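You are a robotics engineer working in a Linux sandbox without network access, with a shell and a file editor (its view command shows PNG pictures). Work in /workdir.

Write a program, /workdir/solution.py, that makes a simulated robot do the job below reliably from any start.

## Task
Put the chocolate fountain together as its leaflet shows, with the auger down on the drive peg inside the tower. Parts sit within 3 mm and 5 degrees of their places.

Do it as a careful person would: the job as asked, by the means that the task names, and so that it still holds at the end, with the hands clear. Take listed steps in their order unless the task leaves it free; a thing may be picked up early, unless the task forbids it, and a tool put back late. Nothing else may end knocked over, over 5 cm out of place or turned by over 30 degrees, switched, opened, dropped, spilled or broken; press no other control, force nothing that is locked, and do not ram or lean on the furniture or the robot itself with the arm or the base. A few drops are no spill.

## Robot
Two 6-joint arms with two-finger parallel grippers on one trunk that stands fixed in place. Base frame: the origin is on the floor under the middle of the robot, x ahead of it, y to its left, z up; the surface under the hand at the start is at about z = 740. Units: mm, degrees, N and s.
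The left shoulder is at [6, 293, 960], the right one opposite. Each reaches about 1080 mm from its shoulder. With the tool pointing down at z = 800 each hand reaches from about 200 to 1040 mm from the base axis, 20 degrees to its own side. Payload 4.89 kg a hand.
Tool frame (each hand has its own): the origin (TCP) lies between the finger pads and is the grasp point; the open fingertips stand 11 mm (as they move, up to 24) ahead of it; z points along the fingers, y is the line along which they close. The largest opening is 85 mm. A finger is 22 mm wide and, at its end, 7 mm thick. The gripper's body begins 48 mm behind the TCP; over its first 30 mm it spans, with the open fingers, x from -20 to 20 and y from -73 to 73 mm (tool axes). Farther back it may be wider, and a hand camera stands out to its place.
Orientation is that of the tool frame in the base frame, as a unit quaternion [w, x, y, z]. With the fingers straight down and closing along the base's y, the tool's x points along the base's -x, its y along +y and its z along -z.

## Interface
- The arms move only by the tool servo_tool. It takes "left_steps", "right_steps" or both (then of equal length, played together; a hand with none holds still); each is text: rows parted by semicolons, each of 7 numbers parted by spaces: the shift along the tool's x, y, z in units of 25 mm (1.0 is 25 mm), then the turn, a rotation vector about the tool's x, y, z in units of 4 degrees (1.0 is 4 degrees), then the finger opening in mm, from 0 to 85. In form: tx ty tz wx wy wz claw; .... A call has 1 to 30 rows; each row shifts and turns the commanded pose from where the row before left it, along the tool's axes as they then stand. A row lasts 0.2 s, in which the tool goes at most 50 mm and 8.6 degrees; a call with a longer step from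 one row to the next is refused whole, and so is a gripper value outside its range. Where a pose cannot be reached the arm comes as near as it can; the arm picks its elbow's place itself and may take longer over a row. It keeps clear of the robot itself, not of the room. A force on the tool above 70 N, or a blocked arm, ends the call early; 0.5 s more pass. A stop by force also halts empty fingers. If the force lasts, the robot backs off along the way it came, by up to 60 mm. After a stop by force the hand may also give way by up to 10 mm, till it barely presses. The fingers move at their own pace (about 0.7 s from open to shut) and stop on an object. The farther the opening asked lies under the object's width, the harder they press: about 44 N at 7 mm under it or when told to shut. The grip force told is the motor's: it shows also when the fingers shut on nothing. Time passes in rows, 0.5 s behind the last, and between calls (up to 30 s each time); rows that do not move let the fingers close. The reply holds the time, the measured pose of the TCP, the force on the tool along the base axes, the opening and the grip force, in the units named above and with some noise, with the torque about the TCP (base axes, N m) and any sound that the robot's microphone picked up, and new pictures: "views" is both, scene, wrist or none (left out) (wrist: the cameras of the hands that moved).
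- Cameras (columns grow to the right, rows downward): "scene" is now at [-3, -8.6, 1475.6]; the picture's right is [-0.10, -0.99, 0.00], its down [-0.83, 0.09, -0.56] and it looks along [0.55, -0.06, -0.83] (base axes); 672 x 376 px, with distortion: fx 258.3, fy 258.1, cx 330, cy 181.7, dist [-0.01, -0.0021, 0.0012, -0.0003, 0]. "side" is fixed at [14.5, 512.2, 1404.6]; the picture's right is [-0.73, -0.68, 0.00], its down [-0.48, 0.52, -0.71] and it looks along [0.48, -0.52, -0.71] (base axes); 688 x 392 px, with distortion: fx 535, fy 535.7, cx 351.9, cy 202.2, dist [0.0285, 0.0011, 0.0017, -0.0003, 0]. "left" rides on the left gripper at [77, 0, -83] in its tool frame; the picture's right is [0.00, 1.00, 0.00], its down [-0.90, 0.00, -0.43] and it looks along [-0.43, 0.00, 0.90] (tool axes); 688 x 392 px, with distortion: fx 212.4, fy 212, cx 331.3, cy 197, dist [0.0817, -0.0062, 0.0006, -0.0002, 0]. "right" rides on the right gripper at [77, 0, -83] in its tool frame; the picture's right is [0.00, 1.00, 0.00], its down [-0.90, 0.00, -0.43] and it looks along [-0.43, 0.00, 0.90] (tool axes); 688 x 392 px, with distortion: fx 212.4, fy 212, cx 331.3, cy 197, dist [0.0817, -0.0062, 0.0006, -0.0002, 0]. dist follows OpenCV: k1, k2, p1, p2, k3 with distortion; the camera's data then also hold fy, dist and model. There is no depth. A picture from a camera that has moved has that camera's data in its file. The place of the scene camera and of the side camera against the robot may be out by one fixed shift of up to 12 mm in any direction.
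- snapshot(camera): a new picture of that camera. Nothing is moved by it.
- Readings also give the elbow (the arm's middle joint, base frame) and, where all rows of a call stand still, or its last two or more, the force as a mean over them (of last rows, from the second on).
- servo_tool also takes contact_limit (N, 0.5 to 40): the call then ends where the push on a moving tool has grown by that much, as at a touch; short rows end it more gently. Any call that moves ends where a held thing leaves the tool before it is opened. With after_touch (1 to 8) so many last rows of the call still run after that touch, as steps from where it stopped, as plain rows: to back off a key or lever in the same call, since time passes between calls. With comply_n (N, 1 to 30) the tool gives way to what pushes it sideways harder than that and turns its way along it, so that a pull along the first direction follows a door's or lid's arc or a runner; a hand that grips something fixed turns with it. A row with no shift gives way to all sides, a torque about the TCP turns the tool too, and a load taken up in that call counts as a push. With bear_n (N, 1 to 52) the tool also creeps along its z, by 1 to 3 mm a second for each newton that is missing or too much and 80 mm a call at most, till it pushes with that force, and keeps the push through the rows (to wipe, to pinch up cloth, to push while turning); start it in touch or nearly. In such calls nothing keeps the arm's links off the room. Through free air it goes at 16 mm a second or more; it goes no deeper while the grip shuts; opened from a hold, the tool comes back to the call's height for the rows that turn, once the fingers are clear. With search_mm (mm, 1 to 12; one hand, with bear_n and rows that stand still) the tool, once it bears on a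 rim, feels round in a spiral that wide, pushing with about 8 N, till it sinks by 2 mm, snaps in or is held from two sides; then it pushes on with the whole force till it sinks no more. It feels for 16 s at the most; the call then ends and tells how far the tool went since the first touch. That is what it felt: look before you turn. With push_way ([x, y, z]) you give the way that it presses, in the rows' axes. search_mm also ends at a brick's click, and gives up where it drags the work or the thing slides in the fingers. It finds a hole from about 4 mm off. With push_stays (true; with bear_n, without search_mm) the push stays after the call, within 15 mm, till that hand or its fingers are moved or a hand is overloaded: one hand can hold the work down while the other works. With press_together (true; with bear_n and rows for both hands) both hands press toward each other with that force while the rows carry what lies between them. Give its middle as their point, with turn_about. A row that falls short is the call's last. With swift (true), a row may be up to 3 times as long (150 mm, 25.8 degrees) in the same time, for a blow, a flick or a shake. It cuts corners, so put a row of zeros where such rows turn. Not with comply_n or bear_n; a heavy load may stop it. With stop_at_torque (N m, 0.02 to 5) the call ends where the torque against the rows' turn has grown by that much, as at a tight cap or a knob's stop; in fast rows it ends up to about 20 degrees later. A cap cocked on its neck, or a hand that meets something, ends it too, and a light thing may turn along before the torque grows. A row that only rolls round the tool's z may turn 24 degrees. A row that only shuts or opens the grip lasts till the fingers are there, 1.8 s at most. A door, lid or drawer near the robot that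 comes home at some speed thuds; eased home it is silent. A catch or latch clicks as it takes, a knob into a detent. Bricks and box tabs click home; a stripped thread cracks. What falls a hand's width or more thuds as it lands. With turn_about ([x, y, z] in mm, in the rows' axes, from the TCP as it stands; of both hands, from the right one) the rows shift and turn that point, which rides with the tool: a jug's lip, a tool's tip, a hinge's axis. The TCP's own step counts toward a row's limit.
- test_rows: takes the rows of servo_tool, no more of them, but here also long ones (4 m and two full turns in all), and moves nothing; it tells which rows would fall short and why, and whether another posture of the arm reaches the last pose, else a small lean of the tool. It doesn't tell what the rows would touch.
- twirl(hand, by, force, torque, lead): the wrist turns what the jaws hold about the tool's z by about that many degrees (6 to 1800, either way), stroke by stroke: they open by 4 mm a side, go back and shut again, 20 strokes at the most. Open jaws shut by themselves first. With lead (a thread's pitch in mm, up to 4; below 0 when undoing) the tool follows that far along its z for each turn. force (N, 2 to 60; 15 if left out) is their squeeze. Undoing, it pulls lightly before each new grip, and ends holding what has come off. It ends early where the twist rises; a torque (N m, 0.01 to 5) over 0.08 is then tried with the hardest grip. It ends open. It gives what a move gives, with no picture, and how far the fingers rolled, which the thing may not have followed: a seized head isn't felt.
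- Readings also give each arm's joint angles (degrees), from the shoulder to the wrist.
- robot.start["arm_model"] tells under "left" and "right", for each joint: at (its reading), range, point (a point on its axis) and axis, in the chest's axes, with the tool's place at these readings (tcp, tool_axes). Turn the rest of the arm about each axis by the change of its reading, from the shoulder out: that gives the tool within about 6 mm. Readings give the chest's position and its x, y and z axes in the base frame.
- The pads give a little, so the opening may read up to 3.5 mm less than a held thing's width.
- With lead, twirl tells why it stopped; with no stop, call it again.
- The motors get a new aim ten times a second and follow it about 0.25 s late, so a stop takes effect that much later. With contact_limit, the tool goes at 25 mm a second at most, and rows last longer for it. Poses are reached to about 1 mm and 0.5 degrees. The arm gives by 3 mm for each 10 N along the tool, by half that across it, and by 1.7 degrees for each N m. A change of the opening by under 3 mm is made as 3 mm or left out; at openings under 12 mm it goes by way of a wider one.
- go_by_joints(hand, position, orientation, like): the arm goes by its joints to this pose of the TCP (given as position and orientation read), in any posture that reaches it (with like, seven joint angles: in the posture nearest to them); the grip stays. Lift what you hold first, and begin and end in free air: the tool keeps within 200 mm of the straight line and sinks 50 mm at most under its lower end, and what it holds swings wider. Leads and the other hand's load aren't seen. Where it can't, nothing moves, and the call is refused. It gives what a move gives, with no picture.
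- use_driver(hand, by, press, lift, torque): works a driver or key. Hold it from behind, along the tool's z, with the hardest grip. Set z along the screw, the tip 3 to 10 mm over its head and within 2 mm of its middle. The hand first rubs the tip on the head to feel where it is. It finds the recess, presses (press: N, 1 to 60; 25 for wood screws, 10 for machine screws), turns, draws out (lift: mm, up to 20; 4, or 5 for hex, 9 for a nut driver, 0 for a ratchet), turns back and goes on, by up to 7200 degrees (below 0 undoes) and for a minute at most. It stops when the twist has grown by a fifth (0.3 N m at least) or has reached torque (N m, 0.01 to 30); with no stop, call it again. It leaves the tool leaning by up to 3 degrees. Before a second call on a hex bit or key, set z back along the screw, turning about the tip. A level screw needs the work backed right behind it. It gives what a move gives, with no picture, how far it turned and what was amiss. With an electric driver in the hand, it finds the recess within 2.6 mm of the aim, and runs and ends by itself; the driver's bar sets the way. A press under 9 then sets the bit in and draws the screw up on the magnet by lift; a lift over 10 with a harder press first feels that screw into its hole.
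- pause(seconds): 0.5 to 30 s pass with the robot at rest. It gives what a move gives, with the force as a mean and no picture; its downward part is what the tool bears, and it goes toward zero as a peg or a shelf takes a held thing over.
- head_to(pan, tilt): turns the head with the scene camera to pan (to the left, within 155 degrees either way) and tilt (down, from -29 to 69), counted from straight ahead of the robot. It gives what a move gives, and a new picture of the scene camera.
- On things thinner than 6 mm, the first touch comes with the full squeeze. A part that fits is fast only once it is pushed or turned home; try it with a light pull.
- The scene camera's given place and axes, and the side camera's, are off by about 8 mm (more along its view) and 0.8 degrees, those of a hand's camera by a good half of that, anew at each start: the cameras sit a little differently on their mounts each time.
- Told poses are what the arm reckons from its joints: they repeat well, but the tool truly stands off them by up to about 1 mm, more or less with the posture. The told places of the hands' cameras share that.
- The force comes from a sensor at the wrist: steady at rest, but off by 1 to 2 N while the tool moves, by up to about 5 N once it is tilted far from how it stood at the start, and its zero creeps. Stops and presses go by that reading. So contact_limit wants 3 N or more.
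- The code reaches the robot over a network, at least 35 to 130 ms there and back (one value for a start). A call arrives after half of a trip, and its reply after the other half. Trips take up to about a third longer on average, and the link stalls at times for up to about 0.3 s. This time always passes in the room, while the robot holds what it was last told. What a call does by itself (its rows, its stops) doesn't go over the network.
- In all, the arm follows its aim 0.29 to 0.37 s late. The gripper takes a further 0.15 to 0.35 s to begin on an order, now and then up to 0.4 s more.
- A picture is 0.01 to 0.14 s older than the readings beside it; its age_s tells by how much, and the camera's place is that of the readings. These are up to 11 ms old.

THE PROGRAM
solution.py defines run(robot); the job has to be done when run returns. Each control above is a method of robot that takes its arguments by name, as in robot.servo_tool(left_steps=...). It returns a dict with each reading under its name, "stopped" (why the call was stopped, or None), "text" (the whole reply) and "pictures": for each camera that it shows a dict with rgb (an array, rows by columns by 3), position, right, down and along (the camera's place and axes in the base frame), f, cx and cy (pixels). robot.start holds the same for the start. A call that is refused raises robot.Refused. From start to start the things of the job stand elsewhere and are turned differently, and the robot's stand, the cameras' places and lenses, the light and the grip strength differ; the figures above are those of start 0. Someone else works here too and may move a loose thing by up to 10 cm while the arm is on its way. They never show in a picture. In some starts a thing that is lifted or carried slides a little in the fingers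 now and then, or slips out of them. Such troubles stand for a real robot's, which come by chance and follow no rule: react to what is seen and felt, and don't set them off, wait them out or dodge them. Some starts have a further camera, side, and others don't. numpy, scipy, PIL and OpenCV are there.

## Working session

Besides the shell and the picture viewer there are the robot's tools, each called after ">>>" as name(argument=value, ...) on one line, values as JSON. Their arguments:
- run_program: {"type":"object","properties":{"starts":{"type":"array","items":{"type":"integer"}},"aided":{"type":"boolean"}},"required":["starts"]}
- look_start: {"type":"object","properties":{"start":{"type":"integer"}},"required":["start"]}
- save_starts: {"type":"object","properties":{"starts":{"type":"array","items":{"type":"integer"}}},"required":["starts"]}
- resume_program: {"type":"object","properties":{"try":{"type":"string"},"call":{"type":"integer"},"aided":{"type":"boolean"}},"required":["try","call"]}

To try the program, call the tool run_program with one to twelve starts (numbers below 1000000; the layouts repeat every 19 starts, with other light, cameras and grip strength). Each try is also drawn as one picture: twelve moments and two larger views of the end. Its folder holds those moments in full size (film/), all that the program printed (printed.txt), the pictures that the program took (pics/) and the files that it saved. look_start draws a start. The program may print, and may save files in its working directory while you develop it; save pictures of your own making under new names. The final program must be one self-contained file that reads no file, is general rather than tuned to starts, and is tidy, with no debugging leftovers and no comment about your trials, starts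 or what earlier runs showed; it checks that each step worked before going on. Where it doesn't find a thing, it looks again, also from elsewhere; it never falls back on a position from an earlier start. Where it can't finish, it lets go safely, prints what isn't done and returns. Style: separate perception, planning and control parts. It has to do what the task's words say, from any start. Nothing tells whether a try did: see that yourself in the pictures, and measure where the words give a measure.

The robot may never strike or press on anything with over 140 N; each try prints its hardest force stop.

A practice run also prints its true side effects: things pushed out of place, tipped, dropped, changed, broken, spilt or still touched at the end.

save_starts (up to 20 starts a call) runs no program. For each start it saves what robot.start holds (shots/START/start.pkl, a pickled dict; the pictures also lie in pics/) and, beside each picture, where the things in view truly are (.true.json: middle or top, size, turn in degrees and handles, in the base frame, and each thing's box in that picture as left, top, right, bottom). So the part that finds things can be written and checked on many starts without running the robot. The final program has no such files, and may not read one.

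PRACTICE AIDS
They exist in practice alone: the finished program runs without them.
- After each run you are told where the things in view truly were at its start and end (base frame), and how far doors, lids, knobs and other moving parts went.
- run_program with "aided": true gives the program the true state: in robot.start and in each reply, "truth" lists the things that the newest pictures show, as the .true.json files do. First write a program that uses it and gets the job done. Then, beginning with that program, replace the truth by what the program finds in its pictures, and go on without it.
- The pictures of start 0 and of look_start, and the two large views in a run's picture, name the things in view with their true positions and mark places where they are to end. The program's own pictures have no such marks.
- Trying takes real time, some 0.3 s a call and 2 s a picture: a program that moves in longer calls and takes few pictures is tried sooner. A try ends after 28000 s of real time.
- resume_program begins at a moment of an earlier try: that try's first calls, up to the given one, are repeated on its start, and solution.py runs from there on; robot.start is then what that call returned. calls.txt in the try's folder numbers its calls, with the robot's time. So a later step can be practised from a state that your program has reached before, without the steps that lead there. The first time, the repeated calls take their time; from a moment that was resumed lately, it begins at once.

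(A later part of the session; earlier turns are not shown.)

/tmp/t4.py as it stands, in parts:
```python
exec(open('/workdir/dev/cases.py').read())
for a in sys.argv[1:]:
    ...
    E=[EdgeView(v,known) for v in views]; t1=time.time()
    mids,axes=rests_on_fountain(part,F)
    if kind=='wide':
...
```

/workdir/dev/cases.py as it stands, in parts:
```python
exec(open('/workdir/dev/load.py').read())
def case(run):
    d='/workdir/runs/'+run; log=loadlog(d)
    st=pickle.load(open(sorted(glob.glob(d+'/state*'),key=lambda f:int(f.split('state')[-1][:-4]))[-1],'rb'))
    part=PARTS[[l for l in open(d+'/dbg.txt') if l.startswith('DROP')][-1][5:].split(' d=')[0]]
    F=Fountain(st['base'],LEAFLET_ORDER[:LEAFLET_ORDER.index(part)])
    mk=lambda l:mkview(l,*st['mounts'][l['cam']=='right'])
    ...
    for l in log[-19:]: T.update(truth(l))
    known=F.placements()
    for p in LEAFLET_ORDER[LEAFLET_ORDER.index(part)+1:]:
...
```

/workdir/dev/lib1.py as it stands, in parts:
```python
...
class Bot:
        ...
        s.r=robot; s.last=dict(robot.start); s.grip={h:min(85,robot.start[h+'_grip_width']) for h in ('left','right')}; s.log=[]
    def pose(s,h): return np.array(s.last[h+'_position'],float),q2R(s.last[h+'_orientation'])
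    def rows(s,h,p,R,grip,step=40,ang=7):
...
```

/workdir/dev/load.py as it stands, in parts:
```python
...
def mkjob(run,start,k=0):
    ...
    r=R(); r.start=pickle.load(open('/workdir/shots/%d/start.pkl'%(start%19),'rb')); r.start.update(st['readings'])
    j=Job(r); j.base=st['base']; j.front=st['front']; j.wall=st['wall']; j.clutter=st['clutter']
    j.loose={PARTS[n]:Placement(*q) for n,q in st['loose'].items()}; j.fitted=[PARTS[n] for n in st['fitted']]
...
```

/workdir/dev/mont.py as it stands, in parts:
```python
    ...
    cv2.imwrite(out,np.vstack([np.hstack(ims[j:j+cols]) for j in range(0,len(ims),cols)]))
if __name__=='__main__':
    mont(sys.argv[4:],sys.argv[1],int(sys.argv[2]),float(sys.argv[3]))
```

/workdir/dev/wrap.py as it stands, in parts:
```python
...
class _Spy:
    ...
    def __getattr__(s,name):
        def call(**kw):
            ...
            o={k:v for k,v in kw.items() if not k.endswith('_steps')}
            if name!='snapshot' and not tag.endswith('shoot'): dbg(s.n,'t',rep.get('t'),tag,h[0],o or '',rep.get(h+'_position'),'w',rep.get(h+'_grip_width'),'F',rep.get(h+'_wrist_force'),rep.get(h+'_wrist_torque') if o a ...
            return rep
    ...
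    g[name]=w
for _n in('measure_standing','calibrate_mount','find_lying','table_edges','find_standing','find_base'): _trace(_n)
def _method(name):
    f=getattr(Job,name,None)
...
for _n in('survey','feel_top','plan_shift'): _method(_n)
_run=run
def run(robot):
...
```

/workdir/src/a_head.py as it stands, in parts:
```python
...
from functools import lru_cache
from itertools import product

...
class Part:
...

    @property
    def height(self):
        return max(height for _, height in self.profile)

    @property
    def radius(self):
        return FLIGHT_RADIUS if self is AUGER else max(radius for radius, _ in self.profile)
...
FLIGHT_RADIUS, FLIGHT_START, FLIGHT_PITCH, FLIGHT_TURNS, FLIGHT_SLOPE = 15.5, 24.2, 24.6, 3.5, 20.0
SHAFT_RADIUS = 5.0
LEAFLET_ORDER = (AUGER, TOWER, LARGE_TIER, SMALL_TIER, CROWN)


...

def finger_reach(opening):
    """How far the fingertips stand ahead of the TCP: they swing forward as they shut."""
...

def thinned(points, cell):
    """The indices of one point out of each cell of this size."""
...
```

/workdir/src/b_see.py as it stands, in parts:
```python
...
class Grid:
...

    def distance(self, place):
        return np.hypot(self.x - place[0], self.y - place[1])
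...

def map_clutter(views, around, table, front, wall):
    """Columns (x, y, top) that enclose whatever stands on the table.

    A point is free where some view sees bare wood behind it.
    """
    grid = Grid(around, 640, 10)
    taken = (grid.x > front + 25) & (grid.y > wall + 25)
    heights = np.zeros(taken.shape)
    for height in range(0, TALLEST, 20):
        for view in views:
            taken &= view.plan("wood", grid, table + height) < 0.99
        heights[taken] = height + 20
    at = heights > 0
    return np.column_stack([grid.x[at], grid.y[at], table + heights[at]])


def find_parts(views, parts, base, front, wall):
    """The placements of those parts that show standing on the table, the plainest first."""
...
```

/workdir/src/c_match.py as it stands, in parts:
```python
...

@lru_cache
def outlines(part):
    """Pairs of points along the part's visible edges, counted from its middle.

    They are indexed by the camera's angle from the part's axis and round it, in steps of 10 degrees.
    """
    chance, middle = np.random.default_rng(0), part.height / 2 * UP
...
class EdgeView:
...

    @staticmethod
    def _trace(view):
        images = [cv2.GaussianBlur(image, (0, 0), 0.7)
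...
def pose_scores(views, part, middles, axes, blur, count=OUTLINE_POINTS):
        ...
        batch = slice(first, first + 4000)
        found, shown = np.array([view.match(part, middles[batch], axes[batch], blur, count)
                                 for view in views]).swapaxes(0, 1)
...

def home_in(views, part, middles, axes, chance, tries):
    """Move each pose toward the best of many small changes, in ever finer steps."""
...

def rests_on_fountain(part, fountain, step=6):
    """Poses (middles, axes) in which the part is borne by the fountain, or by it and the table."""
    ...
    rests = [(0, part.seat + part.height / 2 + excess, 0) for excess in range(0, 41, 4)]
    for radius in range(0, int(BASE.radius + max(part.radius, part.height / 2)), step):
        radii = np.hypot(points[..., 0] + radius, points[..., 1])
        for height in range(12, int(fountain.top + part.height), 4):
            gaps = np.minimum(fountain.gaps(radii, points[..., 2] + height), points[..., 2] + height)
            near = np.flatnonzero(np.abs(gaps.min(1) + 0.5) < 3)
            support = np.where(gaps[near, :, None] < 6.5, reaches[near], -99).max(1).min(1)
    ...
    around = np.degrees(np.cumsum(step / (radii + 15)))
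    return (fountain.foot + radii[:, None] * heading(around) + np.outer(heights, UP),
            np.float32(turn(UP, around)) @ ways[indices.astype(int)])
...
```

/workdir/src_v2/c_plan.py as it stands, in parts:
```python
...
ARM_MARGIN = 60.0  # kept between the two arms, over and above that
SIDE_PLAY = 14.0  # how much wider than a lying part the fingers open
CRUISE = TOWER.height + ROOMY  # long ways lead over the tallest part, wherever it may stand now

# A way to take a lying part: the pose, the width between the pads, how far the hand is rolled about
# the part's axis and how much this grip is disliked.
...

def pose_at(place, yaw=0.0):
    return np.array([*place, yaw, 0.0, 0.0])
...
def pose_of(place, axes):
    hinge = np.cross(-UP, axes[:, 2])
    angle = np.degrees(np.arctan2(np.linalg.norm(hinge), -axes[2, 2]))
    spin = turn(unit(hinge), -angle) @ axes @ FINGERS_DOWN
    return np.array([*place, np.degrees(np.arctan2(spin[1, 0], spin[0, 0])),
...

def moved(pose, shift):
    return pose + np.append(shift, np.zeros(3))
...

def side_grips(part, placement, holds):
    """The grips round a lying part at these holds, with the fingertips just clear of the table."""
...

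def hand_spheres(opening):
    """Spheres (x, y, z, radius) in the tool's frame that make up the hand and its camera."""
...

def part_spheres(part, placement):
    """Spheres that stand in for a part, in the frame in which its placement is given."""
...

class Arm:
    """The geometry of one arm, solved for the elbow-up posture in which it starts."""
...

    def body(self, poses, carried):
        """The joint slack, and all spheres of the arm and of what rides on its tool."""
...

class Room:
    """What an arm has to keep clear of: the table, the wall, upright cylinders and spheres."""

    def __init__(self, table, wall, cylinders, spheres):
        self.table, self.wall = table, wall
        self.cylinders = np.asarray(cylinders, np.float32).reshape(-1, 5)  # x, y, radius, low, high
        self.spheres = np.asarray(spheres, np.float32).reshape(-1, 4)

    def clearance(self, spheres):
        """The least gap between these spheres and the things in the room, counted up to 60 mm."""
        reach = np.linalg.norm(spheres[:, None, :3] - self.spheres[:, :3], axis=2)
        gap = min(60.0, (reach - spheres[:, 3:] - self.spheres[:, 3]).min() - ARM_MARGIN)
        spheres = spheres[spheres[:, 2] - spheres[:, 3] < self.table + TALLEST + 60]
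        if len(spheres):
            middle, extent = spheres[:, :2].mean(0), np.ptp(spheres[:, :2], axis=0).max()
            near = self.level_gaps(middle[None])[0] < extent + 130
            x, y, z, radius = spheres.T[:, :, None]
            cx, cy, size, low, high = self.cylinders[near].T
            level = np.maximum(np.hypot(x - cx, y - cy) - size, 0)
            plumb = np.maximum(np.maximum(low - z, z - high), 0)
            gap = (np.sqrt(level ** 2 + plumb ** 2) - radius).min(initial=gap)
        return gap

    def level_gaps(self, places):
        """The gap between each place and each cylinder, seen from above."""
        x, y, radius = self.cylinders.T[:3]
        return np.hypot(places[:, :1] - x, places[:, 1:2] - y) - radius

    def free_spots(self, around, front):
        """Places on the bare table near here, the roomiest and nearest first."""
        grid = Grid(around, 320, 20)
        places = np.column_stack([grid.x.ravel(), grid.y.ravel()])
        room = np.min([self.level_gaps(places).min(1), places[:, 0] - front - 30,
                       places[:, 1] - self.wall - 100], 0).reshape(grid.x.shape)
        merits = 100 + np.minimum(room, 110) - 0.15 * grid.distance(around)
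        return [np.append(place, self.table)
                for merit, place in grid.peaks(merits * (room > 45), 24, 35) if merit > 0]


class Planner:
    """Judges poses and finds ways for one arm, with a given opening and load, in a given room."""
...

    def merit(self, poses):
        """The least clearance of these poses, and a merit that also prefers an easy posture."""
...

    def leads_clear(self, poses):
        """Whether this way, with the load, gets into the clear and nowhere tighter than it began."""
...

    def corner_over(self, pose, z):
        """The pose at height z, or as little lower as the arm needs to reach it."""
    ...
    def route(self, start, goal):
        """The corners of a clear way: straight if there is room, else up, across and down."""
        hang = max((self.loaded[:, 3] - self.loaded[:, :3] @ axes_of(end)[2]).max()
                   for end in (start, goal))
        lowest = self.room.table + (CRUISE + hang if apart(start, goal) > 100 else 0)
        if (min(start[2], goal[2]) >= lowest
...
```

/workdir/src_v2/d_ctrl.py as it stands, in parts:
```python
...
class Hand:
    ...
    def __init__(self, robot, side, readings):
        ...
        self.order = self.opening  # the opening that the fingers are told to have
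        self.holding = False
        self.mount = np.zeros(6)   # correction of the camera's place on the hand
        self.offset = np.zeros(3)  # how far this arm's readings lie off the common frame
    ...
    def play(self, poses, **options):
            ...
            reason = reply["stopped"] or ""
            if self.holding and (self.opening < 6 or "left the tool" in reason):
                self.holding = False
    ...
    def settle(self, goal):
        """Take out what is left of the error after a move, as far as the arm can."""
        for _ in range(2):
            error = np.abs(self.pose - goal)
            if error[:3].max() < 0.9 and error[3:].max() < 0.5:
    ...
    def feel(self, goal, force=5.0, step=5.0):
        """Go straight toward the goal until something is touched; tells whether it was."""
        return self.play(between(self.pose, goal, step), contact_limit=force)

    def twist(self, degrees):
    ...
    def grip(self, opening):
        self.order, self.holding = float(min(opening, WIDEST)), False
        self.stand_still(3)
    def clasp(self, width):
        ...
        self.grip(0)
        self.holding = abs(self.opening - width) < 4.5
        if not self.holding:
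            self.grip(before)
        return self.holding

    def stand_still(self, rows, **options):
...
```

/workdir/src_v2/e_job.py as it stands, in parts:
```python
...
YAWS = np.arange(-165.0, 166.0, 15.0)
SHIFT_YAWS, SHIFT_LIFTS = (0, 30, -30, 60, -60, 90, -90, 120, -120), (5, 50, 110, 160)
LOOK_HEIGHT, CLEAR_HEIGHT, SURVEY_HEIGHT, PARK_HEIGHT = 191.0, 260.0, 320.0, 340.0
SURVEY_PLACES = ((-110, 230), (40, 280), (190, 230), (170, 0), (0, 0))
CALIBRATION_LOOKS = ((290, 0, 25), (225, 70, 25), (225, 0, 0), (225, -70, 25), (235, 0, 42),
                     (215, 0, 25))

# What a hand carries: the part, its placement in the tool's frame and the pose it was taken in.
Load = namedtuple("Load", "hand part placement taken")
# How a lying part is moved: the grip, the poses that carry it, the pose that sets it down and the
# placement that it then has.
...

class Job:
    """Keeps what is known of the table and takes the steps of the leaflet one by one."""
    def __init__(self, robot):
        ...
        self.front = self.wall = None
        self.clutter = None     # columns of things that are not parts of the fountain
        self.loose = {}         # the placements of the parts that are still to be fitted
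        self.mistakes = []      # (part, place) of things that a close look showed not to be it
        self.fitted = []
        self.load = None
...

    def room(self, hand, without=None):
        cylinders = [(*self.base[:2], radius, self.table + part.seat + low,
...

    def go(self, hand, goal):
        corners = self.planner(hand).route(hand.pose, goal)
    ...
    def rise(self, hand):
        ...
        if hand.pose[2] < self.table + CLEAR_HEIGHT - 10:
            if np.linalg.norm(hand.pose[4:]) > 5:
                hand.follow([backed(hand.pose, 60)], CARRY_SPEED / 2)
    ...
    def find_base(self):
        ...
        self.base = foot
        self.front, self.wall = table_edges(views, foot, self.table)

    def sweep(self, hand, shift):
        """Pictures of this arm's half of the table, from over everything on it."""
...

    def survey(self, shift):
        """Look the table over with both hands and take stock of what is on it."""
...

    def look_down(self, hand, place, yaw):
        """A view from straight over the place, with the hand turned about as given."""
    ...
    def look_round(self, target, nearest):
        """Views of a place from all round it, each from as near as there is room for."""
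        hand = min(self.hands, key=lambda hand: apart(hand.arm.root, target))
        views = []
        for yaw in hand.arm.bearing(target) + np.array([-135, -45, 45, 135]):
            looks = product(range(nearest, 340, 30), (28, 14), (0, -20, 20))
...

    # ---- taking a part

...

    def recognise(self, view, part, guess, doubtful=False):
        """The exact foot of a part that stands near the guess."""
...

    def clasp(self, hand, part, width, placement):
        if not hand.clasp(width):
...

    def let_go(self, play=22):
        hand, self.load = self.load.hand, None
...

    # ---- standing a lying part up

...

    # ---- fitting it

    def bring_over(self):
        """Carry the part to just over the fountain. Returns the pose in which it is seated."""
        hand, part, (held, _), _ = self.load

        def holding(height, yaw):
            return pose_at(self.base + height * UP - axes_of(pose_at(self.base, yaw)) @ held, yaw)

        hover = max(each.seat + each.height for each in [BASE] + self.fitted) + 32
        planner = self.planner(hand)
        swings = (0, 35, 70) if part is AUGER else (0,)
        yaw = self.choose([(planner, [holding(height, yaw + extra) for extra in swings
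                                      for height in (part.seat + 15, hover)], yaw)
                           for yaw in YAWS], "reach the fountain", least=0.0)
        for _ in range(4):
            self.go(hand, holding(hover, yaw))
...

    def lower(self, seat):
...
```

```bash
cd /workdir; cat > /tmp/e.py <<'E'
exec(open('/workdir/dev/ed.py').read())
# ---- shapes
cut('A','@lru_cache\ndef hull',None,'''@lru_cache
def hull(part, cell=10):
    """Points, about this far apart, that stand in for a part's surface."""
    points = np.vstack([skin(part).creases, skin(part).points])
    return points[thinned(points, cell)]
''')
# ---- perception
cut('B','def map_clutter','def find_parts','''def map_clutter(views, around, table, front, wall):
    """Points, 10 mm apart, that fill whatever stands on the table.

    A point is free where some view sees bare wood behind it.
    """
    grid, points = Grid(around, 640, 10), []
    taken = (grid.x > front + 25) & (grid.y > wall + 25)
    for z in table + np.arange(0, TALLEST, 10):
        for view in views:
            taken &= view.plan("wood", grid, z) < 0.99
        points.append(np.column_stack([grid.x[taken], grid.y[taken], np.full(taken.sum(), z + 5)]))
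    return np.vstack(points)


''')
sub('A','''def thinned(''','''def level_gaps(places, points):
    """The distance from each place to the nearest of the points, seen from above."""
    return cKDTree(points[:, :2]).query(places[:, :2])[0]


def thinned(''')
sub('B','''    def distance(self, place):''','''    def places(self, z):
        return np.column_stack([self.x.ravel(), self.y.ravel(), np.full(self.x.size, z)])

    def distance(self, place):''')
sub('B','''np.column_stack([grid.x[taken], grid.y[taken], np.full(taken.sum(), z + 5)]))''','''grid.places(z + 5)[taken.ravel()])''')
cut('M','def rests_on_fountain','    for radius in range(0, int(BASE','''def fountain_distances(fitted):
    """The distances to the fountain, below 0 inside it, for each height and radius."""
    solid = np.zeros((500, 300), np.uint8)
    cv2.fillPoly(solid, [np.round(BASE.profile).astype(np.int32)], 1)
    for part in fitted:
        for x, y, z in hull(part, 1):
            solid[round(part.seat + z), :round(np.hypot(x, y)) + 1] = 1
    return np.float32(ndimage.distance_transform_edt(1 - solid) - ndimage.distance_transform_edt(solid))


def rests_on_fountain(part, base, fitted, step=6):
    """Poses (middles, axes) in which the part is borne by the fountain, or by it and the table."""
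    ways, distances = all_ways(), fountain_distances(fitted)
    points = np.float32(hull(part) - part.height / 2 * UP) @ ways.swapaxes(1, 2)
    reaches = points @ np.float32(heading(np.arange(0, 360, 45.0))).T
    rests = [(0, part.seat + part.height / 2 + excess, 0) for excess in range(0, 41, 4)]
''')
cut('M','        radii = np.hypot(points[..., 0] + radius','            near = np.flat','''        radii = np.rint(np.hypot(points[..., 0] + radius, points[..., 1])).astype(int)
        for height in range(12, int(top_of(fitted) + part.height), 4):
            heights = points[..., 2] + height
            gaps = np.minimum(distances[np.rint(heights).astype(int).clip(0), radii], heights)
''')
sub('M','fountain.foot + radii','base + radii')
sub('A','''def finger_reach(''','''def top_of(fitted):
    """The height of the fountain with these parts on it."""
    return max(part.seat + part.height for part in [BASE, *fitted])


def finger_reach(''')
cut('M','        found, shown = np.array([view.match','def home_in','''        found, shown = np.sum([view.match(part, middles[batch], axes[batch], blur, count)
                               for view in views], 0)
        scores.append(found / (shown + 0.3 * len(views)))
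    return np.concatenate(scores)


''')
# ---- planning
sub('C','''SIDE_PLAY = 14.0  # how much wider than a lying part the fingers open
''','''SIDE_PLAY = 15.0  # how much wider than a fallen part the fingers open
STEEPEST = 78.0  # how far the hand may lean
''')
cut('C','# A way to take a lying part','def pose_at','''# A way to take a fallen part: the pose, the width between the pads and how much it is disliked.
Grip = namedtuple("Grip", "pose width cost")


''')
sub('C','''    angle = np.degrees(np.arctan2(np.linalg.norm(hinge), -axes[2, 2]))
''','''    angle = np.degrees(np.arctan2(np.linalg.norm(hinge), -axes[2, 2]))
''')
sub('C','''def moved(pose''','''def lean_of(pose):
    return float(np.linalg.norm(pose[4:]))


def moved(pose''')
cut('C','def side_grips','def hand_spheres','''def round_holds(part):
    """Fingers that span a round stretch of the part: (fingertips, along, closing, width, cost).

    These holds, like the two kinds below, lie on the side toward the part's own x.
    """
    for hold in part.holds:
        for (rank, angle), shallow in product(enumerate(np.radians(hold.angles)), (0, 3, 6)):
            sin, cos = np.sin(angle), np.cos(angle)
            back = np.array([sin, 0, cos])
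            fingertips = np.array([-10 * sin, 0, hold.limit + HALF_FINGER * sin * np.sign(cos)])
            yield fingertips + shallow * back, -back, np.array([0, 1, 0]), hold.width, rank + 2 * shallow


def rim_holds(part):
    """Fingers that pinch the wall of a tier at its rim."""
    inward, along_rim = turn([0, 1, 0], -RIM_SLANT) @ UP, np.array([0, 1, 0])
    for angle in np.radians((0, 30, -30, 45, -45, 55, -55)):
        reach = HALF_FINGER * np.sin(angle)
        yield ([part.radius - 1.5, 0, 0] + (13 - abs(reach)) * inward + reach * along_rim,
               np.cos(angle) * inward + np.sin(angle) * along_rim, np.cross(along_rim, inward),
               RIM_WIDTH, 10)


def flight_holds(around):
    """Fingers that pinch two turns of the auger's flight; they need little room beside it."""
    outward = np.array([1, 0, 0])
    groove = FLIGHT_START + FLIGHT_PITCH * (1.5 + (around / 360 + 0.2) % 1 - 0.2)
    yield (np.array([SHAFT_RADIUS + 2.5, 0, groove]), -outward, turn(outward, FLIGHT_SLOPE) @ UP,
           FLIGHT_PITCH + 1.5, 10)


def grips_on(part, placement):
    """All grips on a part, placed as given, that do not lean the hand too far."""
    first = np.degrees(np.arctan2(placement.axes[2, 1], placement.axes[2, 0]))
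    for around in first + np.arange(0, 360, 15):
        axes = placement.axes @ turn(UP, around)
        holds = [*round_holds(part), *(flight_holds(around) if part is AUGER else ()),
                 *(rim_holds(part) if part in (LARGE_TIER, SMALL_TIER) else ())]
        for (fingertips, along, closing, width, cost), flip in product(holds, (1, -1)):
            lean = angle_between(axes @ along, -UP)
            if lean < STEEPEST:
                tool = np.column_stack([flip * np.cross(closing, along), flip * closing, along])
                place = placement.foot + axes @ (fingertips - finger_reach(width) * along)
                yield Grip(pose_of(place, axes @ tool), width, cost + lean / 10)


def in_hand(pose, placement):
    """A placement as seen from the tool's frame."""
    axes = axes_of(pose)
    return Placement((placement.foot - pose[:3]) @ axes, axes.T @ placement.axes)


def landings(part, placement, grip, tilt):
    """Placements, over the origin and at this tilt, that leave the gripping hand most upright.

    They differ by turns about the vertical; those that turn the part least come first.
    """
    back = -axes_of(grip.pose)[:, 2]
    if abs(angle_between(back, placement.axes[:, 2]) - tilt) > STEEPEST:
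        return []
    source = frame_along(placement.axes[:, 2], back)
    rotations = turn(UP, np.arange(0, 360, 30)) @ turn([0, 1, 0], -tilt) @ source.T
    found = []
    for rotation in sorted(rotations, key=lambda rotation: -rotation.trace()):
        axes = rotation @ placement.axes
        foot = -part.height / 2 * axes[:, 2]
        found.append(Placement(np.append(foot[:2], -(hull(part, 3) @ axes[2]).min()), axes))
    return found


def swing(start, goal, pivot):
    """Poses from one pose to another that take a point of the tool's frame along a straight line."""
    first, last = (pose[:3] + axes_of(pose) @ pivot for pose in (start, goal))
    spin = Rotation.from_matrix(axes_of(goal) @ axes_of(start).T).as_rotvec()
    count = max(np.linalg.norm(last - first) / 15, np.degrees(np.linalg.norm(spin)) / 4)
    poses = []
    for share in np.linspace(0, 1, int(count) + 2):
        axes = Rotation.from_rotvec(share * spin).as_matrix() @ axes_of(start)
        poses.append(pose_of(first + share * (last - first) - axes @ pivot, axes))
    return np.array(poses)


def holding(held, placement):
    """The pose that puts a part, held as given, in this placement."""
    axes = placement.axes @ held.axes.T
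    return pose_of(placement.foot - axes @ held.foot, axes)


''')
cut('C','def part_spheres','class Arm','')
cut('C','class Room','    def merit(self','''class Room:
    """What an arm has to keep clear of: table, wall, clutter, known things and the other arm."""

    def __init__(self, table, front, wall, clutter, known, other_arm):
        self.table, self.front, self.wall, self.other_arm = table, front, wall, other_arm
        self.base = known[BASE].foot
        surfaces = np.vstack([placement.carry(hull(part, 4)) for part, placement in known.items()])
        self.clouds = [(clutter, 7.0), (cKDTree(surfaces), 1.0)]  # points, and a margin round them

    def clearance(self, spheres):
        """For each row of spheres: their least gap to the things in the room, counted up to 40 mm."""
        reach = np.linalg.norm(spheres[:, :, None, :3] - self.other_arm[:, :3], axis=3)
        gaps = [(reach - self.other_arm[:, 3]).min(2) - ARM_MARGIN]
        gaps += [cloud.query(spheres[..., :3], distance_upper_bound=spheres[..., 3].max() + 50)[0]
                 - margin for cloud, margin in self.clouds]
        return (np.min(gaps, 0) - spheres[..., 3]).min(1, initial=40)

    def free_spots(self, around):
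        """Places on the bare table near here, the roomiest and nearest first."""
        grid = Grid(around, 320, 20)
        places = grid.places(self.table)
        room = np.min([level_gaps(places, np.vstack([cloud.data for cloud, _ in self.clouds])),
                       places[:, 0] - self.front - 30, places[:, 1] - self.wall - 100], 0)
        room = room.reshape(grid.x.shape) * (grid.distance(self.base) > BASE.radius)
        merits = 100 + np.minimum(room, 115) - 0.15 * grid.distance(around)
        return [np.append(place, self.table)
                for merit, place in grid.peaks(merits * (room > 50), 12, 45) if merit > 0]


class Planner:
    """Judges poses and finds ways for one arm, with a given opening and load, in a given room."""

    def __init__(self, arm, room, opening=WIDEST, load=np.zeros((0, 3))):
        self.arm, self.room = arm, room
        self.hand = hand_spheres(opening)
        self.load = np.column_stack([load, np.ones(len(load))])

    def gaps(self, poses, loaded=False):
        """The clearance at each pose; minus infinity where the arm does not reach it."""
        poses = np.atleast_2d(poses)
        slack, body = self.arm.body(poses, self.hand)
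        _, y, z, radius = body.transpose(2, 0, 1)
        over_table = z - radius - self.room.table
        usable = (slack > 0) & ((y - radius).min(1) > self.room.wall) & (over_table.min(1) > 2.5)
        fingertips = radius < 5  # they may come close to the table
        gaps = np.where(usable, (over_table + 12 * fingertips).min(1), -np.inf)
        for spheres in [body] + [carried(poses, self.load)] * (loaded and len(self.load) > 0):
            if usable.any():
                gaps[usable] = np.minimum(gaps[usable], self.room.clearance(spheres[usable]))
        return gaps

''')
cut('C','    def body(self, poses, carried)','class Room','''    def body(self, poses, hand):
        """The joint slack, and all spheres of the arm and its hand."""
        slack, links = self.solve(poses)
        return slack, np.concatenate([links, carried(poses, hand)], 1)


''')
sub('C','class Arm:','''def carried(poses, spheres):
    """Where spheres of the tool's frame are at each of the poses."""
    centres = poses[:, None, :3] + spheres[:, :3] @ axes_of(poses).swapaxes(1, 2)
    return np.concatenate([centres, np.broadcast_to(spheres[:, 3:], centres.shape[:2] + (1,))], 2)


class Arm:''')
cut('C','    def leads_clear','    def corner_over','''    def way_out(self, pose):
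        """Where to draw the load first, so that it comes free of what it lies against."""
        outward = unit((pose[:3] - self.room.base) * [1, 1, 0])
        directions = [UP, unit(UP + outward / 2), unit(UP + outward), -axes_of(pose)[:, 2]]
        goals = [moved(pose, 35 * direction) for direction in directions]
        return max(goals, key=lambda goal: self.gaps(np.linspace(pose, goal, 8), loaded=True)
                   .clip(max=ROOMY / 2).sum().round())

    def leads_clear(self, poses):
        """Whether this way, with the load, gets into the clear and nowhere tighter than it began."""
        if self.arm.solve(poses)[0].min() <= 0 or \\
                carried(poses, self.load)[..., 2].min() < self.room.table + 5:
            return False
        gaps = self.gaps(poses, loaded=True)
        return gaps[-1] >= ROOMY / 2 and gaps.min() >= min(gaps[0] - 2, ROOMY / 2)

    def carry_way(self, start, end, pivot):
        """Poses that lift the load, swing it round a point and bring it to just over the end."""
        for lift in (0, 40, 90, 150):
            top, over = moved(start, lift * UP), moved(end, (lift + 30) * UP)
            way = np.vstack([between(start, top, 15)[:-1], swing(top, over, pivot),
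                             between(over, moved(end, 12 * UP), 15)[1:]])
            way[:, 3] = np.unwrap(way[:, 3], period=360)
            if self.leads_clear(way):
                return way
        return None

''')
sub('C','''        hang = max((self.loaded[:, 3] - self.loaded[:, :3] @ axes_of(end)[2]).max()
                   for end in (start, goal))
''','''        spheres = np.vstack([self.hand, self.load])
        hang = max((spheres[:, 3] - spheres[:, :3] @ axes_of(end)[2]).max() for end in (start, goal))
''')
sub('A','SHAFT_RADIUS = 5.0\n','SHAFT_RADIUS = 5.0\nRIM_SLANT, RIM_WIDTH = 28.0, 5.0  # a tier\'s wall at its rim: off the axis, and between the pads\n')
# ---- control
sub('D','if self.holding and (self.opening < 6 or "left the tool" in reason):','if self.holding and (self.opening < self.holding / 3 or "left the tool" in reason):')
sub('D','        self.holding = False\n        self.mount','        self.holding = 0.0         # the width of what they hold\n        self.mount')
sub('D','''                self.holding = False
                raise''','''                self.holding = 0.0
                raise''')
sub('D','float(min(opening, WIDEST)), False','float(min(opening, WIDEST)), 0.0')
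sub('D','''        self.holding = abs(self.opening - width) < 4.5
        if not self.holding:
            self.grip(before)
        return self.holding
''','''        if abs(self.opening - width) < 4.5:
            self.holding = self.opening
        else:
            self.grip(before)
        return self.holding > 0
''')
E
python /tmp/e.py; grep -n "" src/f_job.py | sed -n '1,30p' >/dev/null
```

```text
(no output)
```

```bash
cd /workdir; cat > /tmp/e.py <<'E'
exec(open('/workdir/dev/ed.py').read())
sub('A','from itertools import product','from itertools import islice, product')
sub('D','''        return self.play(between(self.pose, goal, step), contact_limit=force)
''','''        start = self.pose
        start[3] += 360 * round((goal[3] - start[3]) / 360)
        return self.play(between(start, goal, step), contact_limit=force)
''')
sub('C','''    back = -axes_of(grip.pose)[:, 2]
    if abs(angle_between(back, placement.axes[:, 2]) - tilt) > STEEPEST:
        return []
    source = frame_along(placement.axes[:, 2], back)
    rotations = turn(UP, np.arange(0, 360, 30)) @ turn([0, 1, 0], -tilt) @ source.T
    found = []
    for rotation in sorted(rotations, key=lambda rotation: -rotation.trace()):
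        axes = rotation @ placement.axes
        foot = -part.height / 2 * axes[:, 2]
        found.append(Placement(np.append(foot[:2], -(hull(part, 3) @ axes[2]).min()), axes))
    return found
''','''    source = frame_along(placement.axes[:, 2], -axes_of(grip.pose)[:, 2])
    axes = turn([0, 1, 0], -tilt) @ source.T @ placement.axes
    foot = np.append(-part.height / 2 * axes[:2, 2], -(hull(part, 3) @ axes[2]).min())
    pose = holding(in_hand(grip.pose, placement), Placement(foot, axes))
    _, _, z, radius = carried(pose[None], hand_spheres(grip.width + SIDE_PLAY))[0].T
    if lean_of(pose) > STEEPEST or (z - radius + 5 * (radius < 5)).min() < 8:
        return []
    return sorted((Placement(spin @ foot, spin @ axes) for spin in turn(UP, np.arange(0, 360, 30))),
                  key=lambda landing: -(landing.axes * placement.axes).sum())
''')
sub('C','''    They differ by turns about the vertical; those that turn the part least come first.
''','''    They differ by turns about the vertical; those that turn the part least come first. There are
    none if the hand would have to lean too far or come too close to the table.
''')
cut('E','SHIFT_YAWS','LOOK_HEIGHT,','')
sub('E','''                     (215, 0, 25))
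''','''                     (215, 0, 25))
SURE_MATCH, FAIR_MATCH = 0.09, 0.065
''')
cut('E','# How a lying part is moved','class Job','''# How a fallen part is moved: the grip, the poses that carry it, the pose that sets it down and the
# placement that it then takes.
Shift = namedtuple("Shift", "hand grip way end goal")


''')
cut('E','        self.clutter = None ','        self.fitted = []','''        self.clutter = None     # points that fill whatever is not known as a part of the fountain
        self.fixtures = None    # those points as they were when a part was last taken
        self.loose = {}         # the placements of the parts that are still to be fitted
        self.tried = []         # the poses in which fallen parts have been gripped
''')
cut('E','    def room(self','    def go(self','''    def known(self, without=None):
        """The placements of the fountain and of the loose parts."""
        fountain = {part: Placement(self.base + part.seat * UP) for part in [BASE] + self.fitted}
        return fountain | {part: at for part, at in self.loose.items() if part is not without}

    def room(self, hand, without=None):
        other = next(each for each in self.hands if each is not hand)
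        _, y, _, radius = hand.body().T
        return Room(self.table, self.front, min(self.wall, (y - radius).min() - 5), self.clutter,
                    self.known(without), other.body())

    def planner(self, hand, opening=None, without=None):
        if self.load and self.load.hand is hand:
            return Planner(hand.arm, self.room(hand, self.load.part), hand.opening,
                           self.load.placement.carry(hull(self.load.part)))
        return Planner(hand.arm, self.room(hand, without), opening or hand.order)

    def hand_near(self, place):
        return min(self.hands, key=lambda hand: apart(hand.arm.root, place))

''')
sub('E','if np.linalg.norm(hand.pose[4:]) > 5:','if lean_of(hand.pose) > 5:')
sub('E','''        self.front, self.wall = table_edges(views, foot, self.table)
''','''        self.front, self.wall = table_edges(views, foot, self.table)
        self.clutter = cKDTree(Grid(foot, 700, 14).places(self.table + 138))  # until it is mapped
''')
cut('E','    def survey(self','    def look_down','''    def survey(self, setbacks):
        """Look the table over with both hands and take stock of what is on it."""
        views = []
        for hand in self.hands:
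            shots = self.sweep(hand, shift=(0, -40, 40)[setbacks % 3])
            if not self.calibrated:
                _, self.base = find_standing([hand.view(shot) for shot in shots], BASE,
                                             Grid((600, 0), 600, 3), self.table, slack=4)
            if hand not in self.calibrated:
                shots += self.calibrate(hand)
            self.park(hand)
            views += [hand.view(shot) for shot in shots]
        self.track_base(views[-1:], tolerance=4)
        self.front, self.wall = table_edges(views, self.base, self.table)
        things = map_clutter(views, self.base, self.table, self.front, self.wall)
        self.loose = find_parts(views, self.to_do, self.base, self.front, self.wall)
        part = self.to_do[0]
        if setbacks:  # it may have fallen, and upside down it looks much the same
            self.loose.pop(part, None)
        self.set_clutter(things)
        if part not in self.loose:
            self.loose[part] = self.search(part, views)
            self.set_clutter(things)

    def set_clutter(self, things):
        surfaces = np.vstack([at.carry(hull(part)) for part, at in self.known().items()])
        self.clutter = cKDTree(things[level_gaps(things, surfaces) > 22])

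''')
sub('E','''        hand = min(self.hands, key=lambda hand: apart(hand.arm.root, target))
        views = []
''','''        hand, views = self.hand_near(target), []
''')
cut('E','    # ---- taking a part','    def recognise','''    def look_for(self, part, place):
        """The best match for the part, in any pose, near this place: its score and placement."""
        on_fountain = apart(place, self.base) < 20
        views = [EdgeView(view, self.known(without=part))
                 for view in self.look_round(place, 250 if on_fountain else 170)]
        if len(views) < 2:
            return 0.0, None
        middles, axes = rests_on_fountain(part, self.base, self.fitted)
        if not on_fountain:
            near = np.linalg.norm(middles - place, axis=1) < 55
            more = rests_on_table(part, Grid(place, 42, 5).places(self.table))
            middles, axes = np.vstack([middles[near], more[0]]), np.vstack([axes[near], more[1]])
        return find_anyhow(views, part, middles, axes, blur=3)[0]

    def search(self, part, views):
        """Find the part however it lies: on the fountain, or where something is new on the table."""
        places = Grid(self.base, 560, 7).places(self.table)
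        places = places[level_gaps(places, self.clutter.data) < 9]
        if self.fixtures is not None:
            places = places[level_gaps(places, self.fixtures) > 15]
        leads = [(SURE_MATCH, self.base + 80 * UP)]
        if len(places):
            views = [EdgeView(view, self.known()) for view in views[-10:] + views[:-10][:5]]
            for score, placement in find_anyhow(views, part, *rests_on_table(part, places), blur=2):
                if all(apart(placement.middle(part), place) > 45 for _, place in leads):
                    leads.append((score, placement.middle(part)))
        best, best_score = None, FAIR_MATCH
        for _, place in sorted(leads[:4], key=lambda lead: -lead[0]):
            score, placement = self.look_for(part, place)
            if score > best_score:
                best, best_score = placement, score
            if score > SURE_MATCH:
                break
        if best is None:
            self.fixtures = None
            raise Setback(f"the {part.name} was not found")
        return best

    # ---- taking a standing part

    @staticmethod
    def choose(options, least=3.0):
        """Of (planner, poses, result) options, the result of the one with the most merit, if any."""
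        best, best_merit = None, -np.inf
        for planner, poses, result in options:
            gap, merit = planner.merit(poses)
            if gap >= least and merit > best_merit:
                best, best_merit = result, merit
        return best

    def plan_take(self, part):
        """The hand and the yaw to take the part from above, if it stands on the table with room."""
        placement, high, options = self.loose[part], self.base + PARK_HEIGHT * UP, []
        if placement.tilt > 12 or placement.foot[2] > self.table + 15:
            return None
        foot = np.append(placement.middle(part)[:2], self.table)
        self.loose[part] = Placement(foot)
        for hand in self.hands:
            if hand.arm.solve(pose_at(high, hand.arm.bearing(high))[None])[0][0] > 0:
                planner = self.planner(hand, part.take_opening, without=part)
                options += [(planner, between(pose_at(foot + part.grip_height * UP, yaw),
                                              pose_at(foot + LOOK_HEIGHT * UP, yaw), 20), (hand, yaw))
                            for yaw in YAWS]
        return self.choose(options)

    def take(self, part, hand, yaw):
        """Grip a standing part from above."""
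        foot = self.loose[part].foot
        hand.order = part.take_opening
        view = self.look_down(hand, foot, yaw)
        if part is not AUGER:
            _, foot = find_standing([view], part, Grid(foot, part.radius + 25, 1.5), foot[2])
        foot = self.recognise(view, part, foot, first_look=True)
        self.go(hand, pose_at(foot + LOOK_HEIGHT * UP, yaw))
        self.approach(hand, pose_at(foot + (part.height + 55) * UP, yaw), part)
        foot = self.recognise(hand.view(), part, foot)
        self.approach(hand, pose_at(foot + part.grip_height * UP, yaw), part)
        self.clasp(hand, part, part.grip_width)
        foot, axes = self.load.placement
        self.load = self.load._replace(placement=Placement(foot * [1, 0, 1], axes))  # it is centred
        self.draw_out(self.planner(hand).way_out(hand.pose))

''')
cut('E','    def recognise','    @staticmethod\n    def approach','''    def recognise(self, view, part, guess, first_look=False):
        """The exact foot of a part that stands near the guess."""
        foot, share = measure_standing([view], part, guess)
        if share < 0.65 or (apart(foot, guess) > 4 and not first_look):
            raise Setback(f"the {part.name} is not where it was seen")
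        if not first_look or foot[2] < guess[2] + 5:
            foot[2] = guess[2]
        self.loose[part] = Placement(foot)
        return foot

''')
cut('E','    def clasp(self, hand, part','    def let_go','''    def clasp(self, hand, part, width):
        if not hand.clasp(width):
            raise Setback(f"the {part.name} is not well in the fingers")
        self.load = Load(hand, part, in_hand(hand.pose, self.loose[part]), hand.pose)
        self.fixtures = self.clutter.data

    def draw_out(self, goal):
        if self.load.hand.feel(goal, force=14):
            raise Setback(f"the {self.load.part.name} is caught on something")

''')
cut('E','    # ---- standing a lying part up','    # ---- fitting it','''    # ---- standing a fallen part up

    def grip_options(self, part, placement, tilts):
        """The grips that have room and can set the part down at one of the tilts, the best first.

        Each comes as (hand, grip, landings).
        """
        rooms, found = [self.room(hand, without=part) for hand in self.hands], []
        for grip in grips_on(part, placement):
            ends = next(filter(None, (landings(part, placement, grip, tilt) for tilt in tilts)), None)
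            if ends is None:
                continue
            repeats = sum(np.linalg.norm(grip.pose - pose) < 30 for pose in self.tried)
            lean = lean_of(holding(in_hand(grip.pose, placement), ends[0]))
            cost = grip.cost + (ends[0].tilt + lean) / 10 + 15 * repeats
            for hand, room in zip(self.hands, rooms):
                gap, merit = Planner(hand.arm, room, grip.width + SIDE_PLAY).merit(way_in(grip.pose))
                if gap >= 1.5:
                    found.append((merit - cost, (hand, grip, ends)))
        return [option for _, option in sorted(found, key=lambda item: -item[0])]

    def plan_shifts(self, part, tilts):
        """Ways to move the part to a roomy spot and set it down there at one of the tilts."""
        placement = self.loose[part]
        for hand, grip, ends in self.grip_options(part, placement, tilts)[:30]:
            room, held = self.room(hand, without=part), in_hand(grip.pose, placement)
            planner = Planner(hand.arm, room, grip.width + SIDE_PLAY, held.carry(hull(part)))
            if self.planner(hand, grip.width + SIDE_PLAY).route(hand.pose, way_in(grip.pose)[0]) is None:
                continue
            out = planner.way_out(grip.pose)
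            goals = (Placement(spot + foot, axes)
                     for spot, (foot, axes) in product(room.free_spots(placement.middle(part)), ends))
            roomy = (goal for goal in goals if planner.gaps(way_in(holding(held, goal))).min() >= 8)
            for goal in islice(roomy, 12):
                way = planner.carry_way(out, holding(held, goal), held.middle(part))
                if way is not None:
                    yield Shift(hand, grip, way, holding(held, goal), goal)

    def shift(self, part, plan):
        hand, grip = plan.hand, plan.grip
        self.tried.append(grip.pose)
        hand.order = grip.width + SIDE_PLAY
        self.go(hand, way_in(grip.pose)[0])
        self.approach(hand, grip.pose, part)
        self.clasp(hand, part, grip.width)
        self.draw_out(plan.way[0])
        hand.play(np.vstack([hand.pose, plan.way[1:]]))
        if not hand.feel(moved(plan.end, -15 * UP), force=3, step=3):
            raise Setback(f"the {part.name} did not come down on the table")
        self.let_go(SIDE_PLAY)
        self.loose[part] = plan.goal
        self.park(hand)

    def stand_up(self, part):
        """Put the part on its foot in a roomy spot, first laying it down there if need be."""
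        for _ in range(3):
            plan = next(self.plan_shifts(part, part.righting), None)
            if plan:
                self.shift(part, plan)
                self.loose[part] = Placement(np.append(plan.goal.foot[:2], self.table))
                return
            plan = next((plan for plan in islice(self.plan_shifts(part, [part.lying]), 12)
                         if self.grip_options(part, plan.goal, part.righting)), None)
            if not plan:
                break
            self.shift(part, plan)
            score, placement = self.look_for(part, plan.goal.middle(part))
            if score < FAIR_MATCH:
                raise Setback(f"the {part.name} is not where it was laid")
            self.loose[part] = placement
        raise Setback(f"there is no room to stand the {part.name} up")

''')
cut('E','    def bring_over','    def lower','''    def bring_over(self):
        """Carry the part to just over the fountain. Returns the pose in which it is seated."""
        hand, part, (held, _), _ = self.load

        def held_at(height, yaw):
            return pose_at(self.base + height * UP - axes_of(pose_at(self.base, yaw)) @ held, yaw)

        hover = top_of(self.fitted) + 32
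        planner = self.planner(hand)
        swings = (0, 35, 70) if part is AUGER else (0,)
        yaw = self.choose([(planner, [held_at(height, yaw + extra) for extra in swings
                                      for height in (part.seat + 15, hover)], yaw)
                           for yaw in YAWS], least=0.0)
        if yaw is None:
            raise Setback("there is no room to reach the fountain")
        for _ in range(4):
            self.go(hand, held_at(hover, yaw))
            view = hand.view()
            view.hide(part, self.base + hover * UP)
            if not self.track_base([view], tolerance=2):
                hand.settle(held_at(hover, yaw))
                return held_at(part.seat, yaw)
        raise Setback("the base does not stay in one place")

''')
sub('E','''        for _ in range(2):
            if hand.pose[2] > caught and part is AUGER and hand.twist(66):''','''        for degrees in (66, -66, 66):
            if hand.pose[2] > caught and part is AUGER and hand.twist(degrees):''')
cut('E','    def feel_top','    # ---- the whole','''    def feel_seated(self, hand, part):
        """Whether the part's top is at its height on the fountain, by touch from over it."""
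        on_top = pose_at(self.base + (part.seat + part.height + finger_reach(part.top_opening)) * UP,
                         hand.pose[3])
        hand.follow([at_height(hand.pose, max(hand.pose[2], on_top[2] + 35))], CARRY_SPEED)
        hand.grip(part.top_opening)
        hand.settle(at_height(on_top, hand.pose[2]))
        if not hand.feel(moved(on_top, 16 * UP), force=4):
            hand.feel(moved(on_top, -7 * UP), force=4, step=2)
        excess = hand.pose[2] - on_top[2]
        hand.follow([moved(on_top, (excess + 15) * UP)], CARRY_SPEED)
        self.park(hand)
        return abs(excess) < 2.5

    def check_seated(self, part):
        """Go over the fountain and feel whether the part is on its seat."""
        hand, over = self.hand_near(self.base), self.base + (part.seat + part.height + 75) * UP
        if not self.go_to_first(hand, [pose_at(over, yaw) for yaw in sorted(YAWS, key=abs)]):
            raise Setback("there is no room to reach the fountain")
        return self.feel_seated(hand, part)

    def fit(self, part, setbacks):
        if part not in self.loose:
            raise Setback(f"the {part.name} was not seen standing")
        seat = self.base + part.seat * UP
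        if not (np.linalg.norm(self.loose[part].foot - seat) < 8 and self.check_seated(part)):
            if not self.plan_take(part):
                self.stand_up(part)
            if setbacks and self.fitted and not self.check_seated(self.fitted[-1]):
                raise Setback(f"the {self.fitted.pop().name} is no longer on its seat")
            way = self.plan_take(part)
            if not way:
                raise Setback(f"there is no room to take the {part.name}")
            self.take(part, *way)
            self.lower(self.bring_over())
            self.let_go()
            self.loose[part] = Placement(self.base + part.seat * UP)
            if not self.feel_seated(way[0], part):
                raise Setback(f"the {part.name} is not on its seat")
        del self.loose[part]
        self.fitted.append(part)

''')
sub('E','''                self.survey(shift=(0, -40, 40)[setbacks[self.to_do[0]] % 3])
                for part in self.to_do:
                    self.fit(part)
''','''                self.survey(setbacks[self.to_do[0]])
                for part in self.to_do:
                    self.fit(part, setbacks[part])
''')
sub('A','''    @property
    def grip_height''','''    @property
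    def take_opening(self):
        return min(WIDEST, self.grip_width + 30)

    @property
    def grip_height''')
# ---- dev tools
sub('W',"'find_lying',","")
cut('W','def _method','_run=run','''def _dump(s):
    _pk.dump(dict(base=s.base,front=s.front,wall=s.wall,clutter=np.array(s.clutter.data),fixtures=s.fixtures,loose={p.name:tuple(q) for p,q in s.loose.items()},fitted=[p.name for p in s.fitted],readings={k:v for k,v in s.hands[0].readings.items() if k!='pictures'},mounts=[(h.mount,h.offset) for h in s.hands]),open('state%d.pkl'%len(_log),'wb'))
def _true(s,part):
    for l in _log[::-1][:3]:
        for t in l['state'].get('truth',[]):
            if part.name.split()[0] in t['name']: return np.array(t['centre']),t['tilt']
def _method(name):
    f=getattr(Job,name)
    def w(s,*a,**k):
        t0=_time.process_time()
        if name in('search','stand_up'): _dump(s)
        if name=='shift': p=a[1]; dbg('SHIFT',a[0].name,p.hand.side,'grip',p.grip.pose,'w',p.grip.width,'out',p.way[0][:3]-p.grip.pose[:3],'top',p.way[:,2].max().round(),'end',p.end,'tilt %.0f -> %.0f'%(s.loose[a[0]].tilt,p.goal.tilt))
        r=f(s,*a,**k)
        if name=='survey':
            dbg('STATE',s.base,s.front,s.wall,{p.name:(q.middle(p),round(q.tilt)) for p,q in s.loose.items()}); _dump(s)
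        elif name=='look_for': dbg('LOOK',a[0].name,a[1],'-> %.3f'%r[0],r[1] and (r[1].middle(a[0]),round(r[1].tilt)),'true',_true(s,a[0]),'cpu %.0f'%(_time.process_time()-t0))
        elif name=='grip_options': dbg('OPTIONS',a[0].name,a[2],len(r),'cpu %.0f'%(_time.process_time()-t0))
        elif name=='feel_seated': dbg('RESULT',name,a[1].name,r)
        return r
    setattr(Job,name,w)
for _n in('survey','feel_seated','search','look_for','shift','grip_options','stand_up'): _method(_n)
''')
sub('dev/load.py',"j.clutter=st['clutter']","j.clutter=cKDTree(st['clutter']); j.fixtures=st.get('fixtures')")
sub('dev/cases.py',"F=Fountain(st['base'],LEAFLET_ORDER[:LEAFLET_ORDER.index(part)])","F=list(LEAFLET_ORDER[:LEAFLET_ORDER.index(part)])")
sub('dev/cases.py',"known=F.placements()","known={p:Placement(st['base']+p.seat*UP) for p in [BASE]+F}")
sub('/tmp/t4.py',"rests_on_fountain(part,F)","rests_on_fountain(part,base,F)")
E
python /tmp/e.py; dev/build.sh
cat > /tmp/t5.py <<'E'
exec(open('/workdir/dev/cases.py').read())
def prep(a):
    run,kind=a.split(':'); run=run.replace('_','_start'); st,F,known,part,V,t=case(run); base=st['base']
    f='/tmp/pl_%s.pkl'%run
    if not os.path.exists(f):
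        E=[EdgeView(v,known) for v in V[kind]]; C=np.array(t['centre']); R=all_ways()
        pickle.dump(tuple(find_anyhow(E,part,np.tile(C,(len(R)*4,1)),np.tile(R,(4,1,1)),2)[0][1]),open(f,'wb'))
    pl=Placement(*pickle.load(open(f,'rb')))
    class R: pass
    r=R(); r.start=pickle.load(open('/workdir/shots/%s/start.pkl'%run.split('start')[1],'rb')); r.start.update({k:v for k,v in loadlog('/workdir/runs/'+run)[-1]['state'].items()})
    j=Job(r); j.base=base; j.front=st['front']; j.wall=st['wall']; j.fitted=F; j.loose={p:q for p,q in known.items() if p not in [BASE]+F}; j.loose[part]=pl
    for h,side in zip(j.hands,(1,-1)):
        h.readings[h.side+'_position']=[520,base[1]+side*450,1080]; h.readings[h.side+'_orientation']=[0,0,1,0]
    j.set_clutter(map_clutter(V['wide'],base,base[2],st['front'],st['wall']))
    return j,part,t
if __name__=='__main__':
  for a in sys.argv[1:]:
    j,part,t=prep(a); print(a,part.name,'tilt %.0f/%d'%(j.loose[part].tilt,t['tilt']),j.loose[part].middle(part)-j.base,'take',bool(j.plan_take(part)))
    for _ in range(3):
        t0=time.time(); plan=next(j.plan_shifts(part,part.righting),None); ok=bool(plan)
        if not plan: plan=next((p for p in islice(j.plan_shifts(part,[part.lying]),12) if j.grip_options(part,p.goal,part.righting)),None)
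        if not plan: print('    NO PLAN %.0f s'%(time.time()-t0)); break
        p=plan; gap=j.planner(p.hand,p.grip.width+SIDE_PLAY,part).gaps(way_in(p.grip.pose)).min()
        print('    ',p.hand.side,'w',p.grip.width,'gap %.1f'%gap,'lean %.0f->%.0f'%(lean_of(p.grip.pose),lean_of(p.end)),'out',p.way[0][:3]-p.grip.pose[:3],'top',p.way[:,2].max().round(),'rows',len(p.way),'to',p.end[:3]-j.base,'tilt %.0f'%p.goal.tilt,'%.0f s'%(time.time()-t0),flush=True)
        j.loose[part]=p.goal
        if ok: break
E
export OMP_NUM_THREADS=1 OPENBLAS_NUM_THREADS=1; python /tmp/t5.py 016_{1,4,2,9,10,11,14}:part 016_0:wide > /tmp/o1.txt 2>&1 & python /tmp/t5.py 014_{0,1,12,14,17,2,3,7,8}:old > /tmp/o2.txt 2>&1; wait; cat /tmp/o1.txt /tmp/o2.txt
```

```text
Traceback (most recent call last):
  File "/tmp/t5.py", line 18, in <module>
    j,part,t=prep(a); print(a,part.name,'tilt %.0f/%d'%(j.loose[part].tilt,t['tilt']),j.loose[part].middle(part)-j.base,'take',bool(j.plan_take(part)))
             ~~~~^^^
  File "/tmp/t5.py", line 3, in prep
    run,kind=a.split(':'); run=run.replace('_','_start'); st,F,known,part,V,t=case(run); base=st['base']
                                                                              ~~~~^^^^^
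  File "<string>", line 6, in case
NameError: name 'Fountain' is not defined
Traceback (most recent call last):
  File "/tmp/t5.py", line 18, in <module>
    j,part,t=prep(a); print(a,part.name,'tilt %.0f/%d'%(j.loose[part].tilt,t['tilt']),j.loose[part].middle(part)-j.base,'take',bool(j.plan_take(part)))
             ~~~~^^^
  File "/tmp/t5.py", line 3, in prep
    run,kind=a.split(':'); run=run.replace('_','_start'); st,F,known,part,V,t=case(run); base=st['base']
                                                                              ~~~~^^^^^
  File "<string>", line 6, in case
NameError: name 'Fountain' is not definedTraceback (most recent call last):
  File "/tmp/e.py", line 33, in <module>
    cut('E','SHIFT_YAWS','LOOK_HEIGHT,','')
    ~~~^^^^^^^^^^^^^^^^^^^^^^^^^^^^^^^^^^^^
  File "<string>", line 11, in cut
AssertionError: ('SHIFT_YAWS', 2)
```

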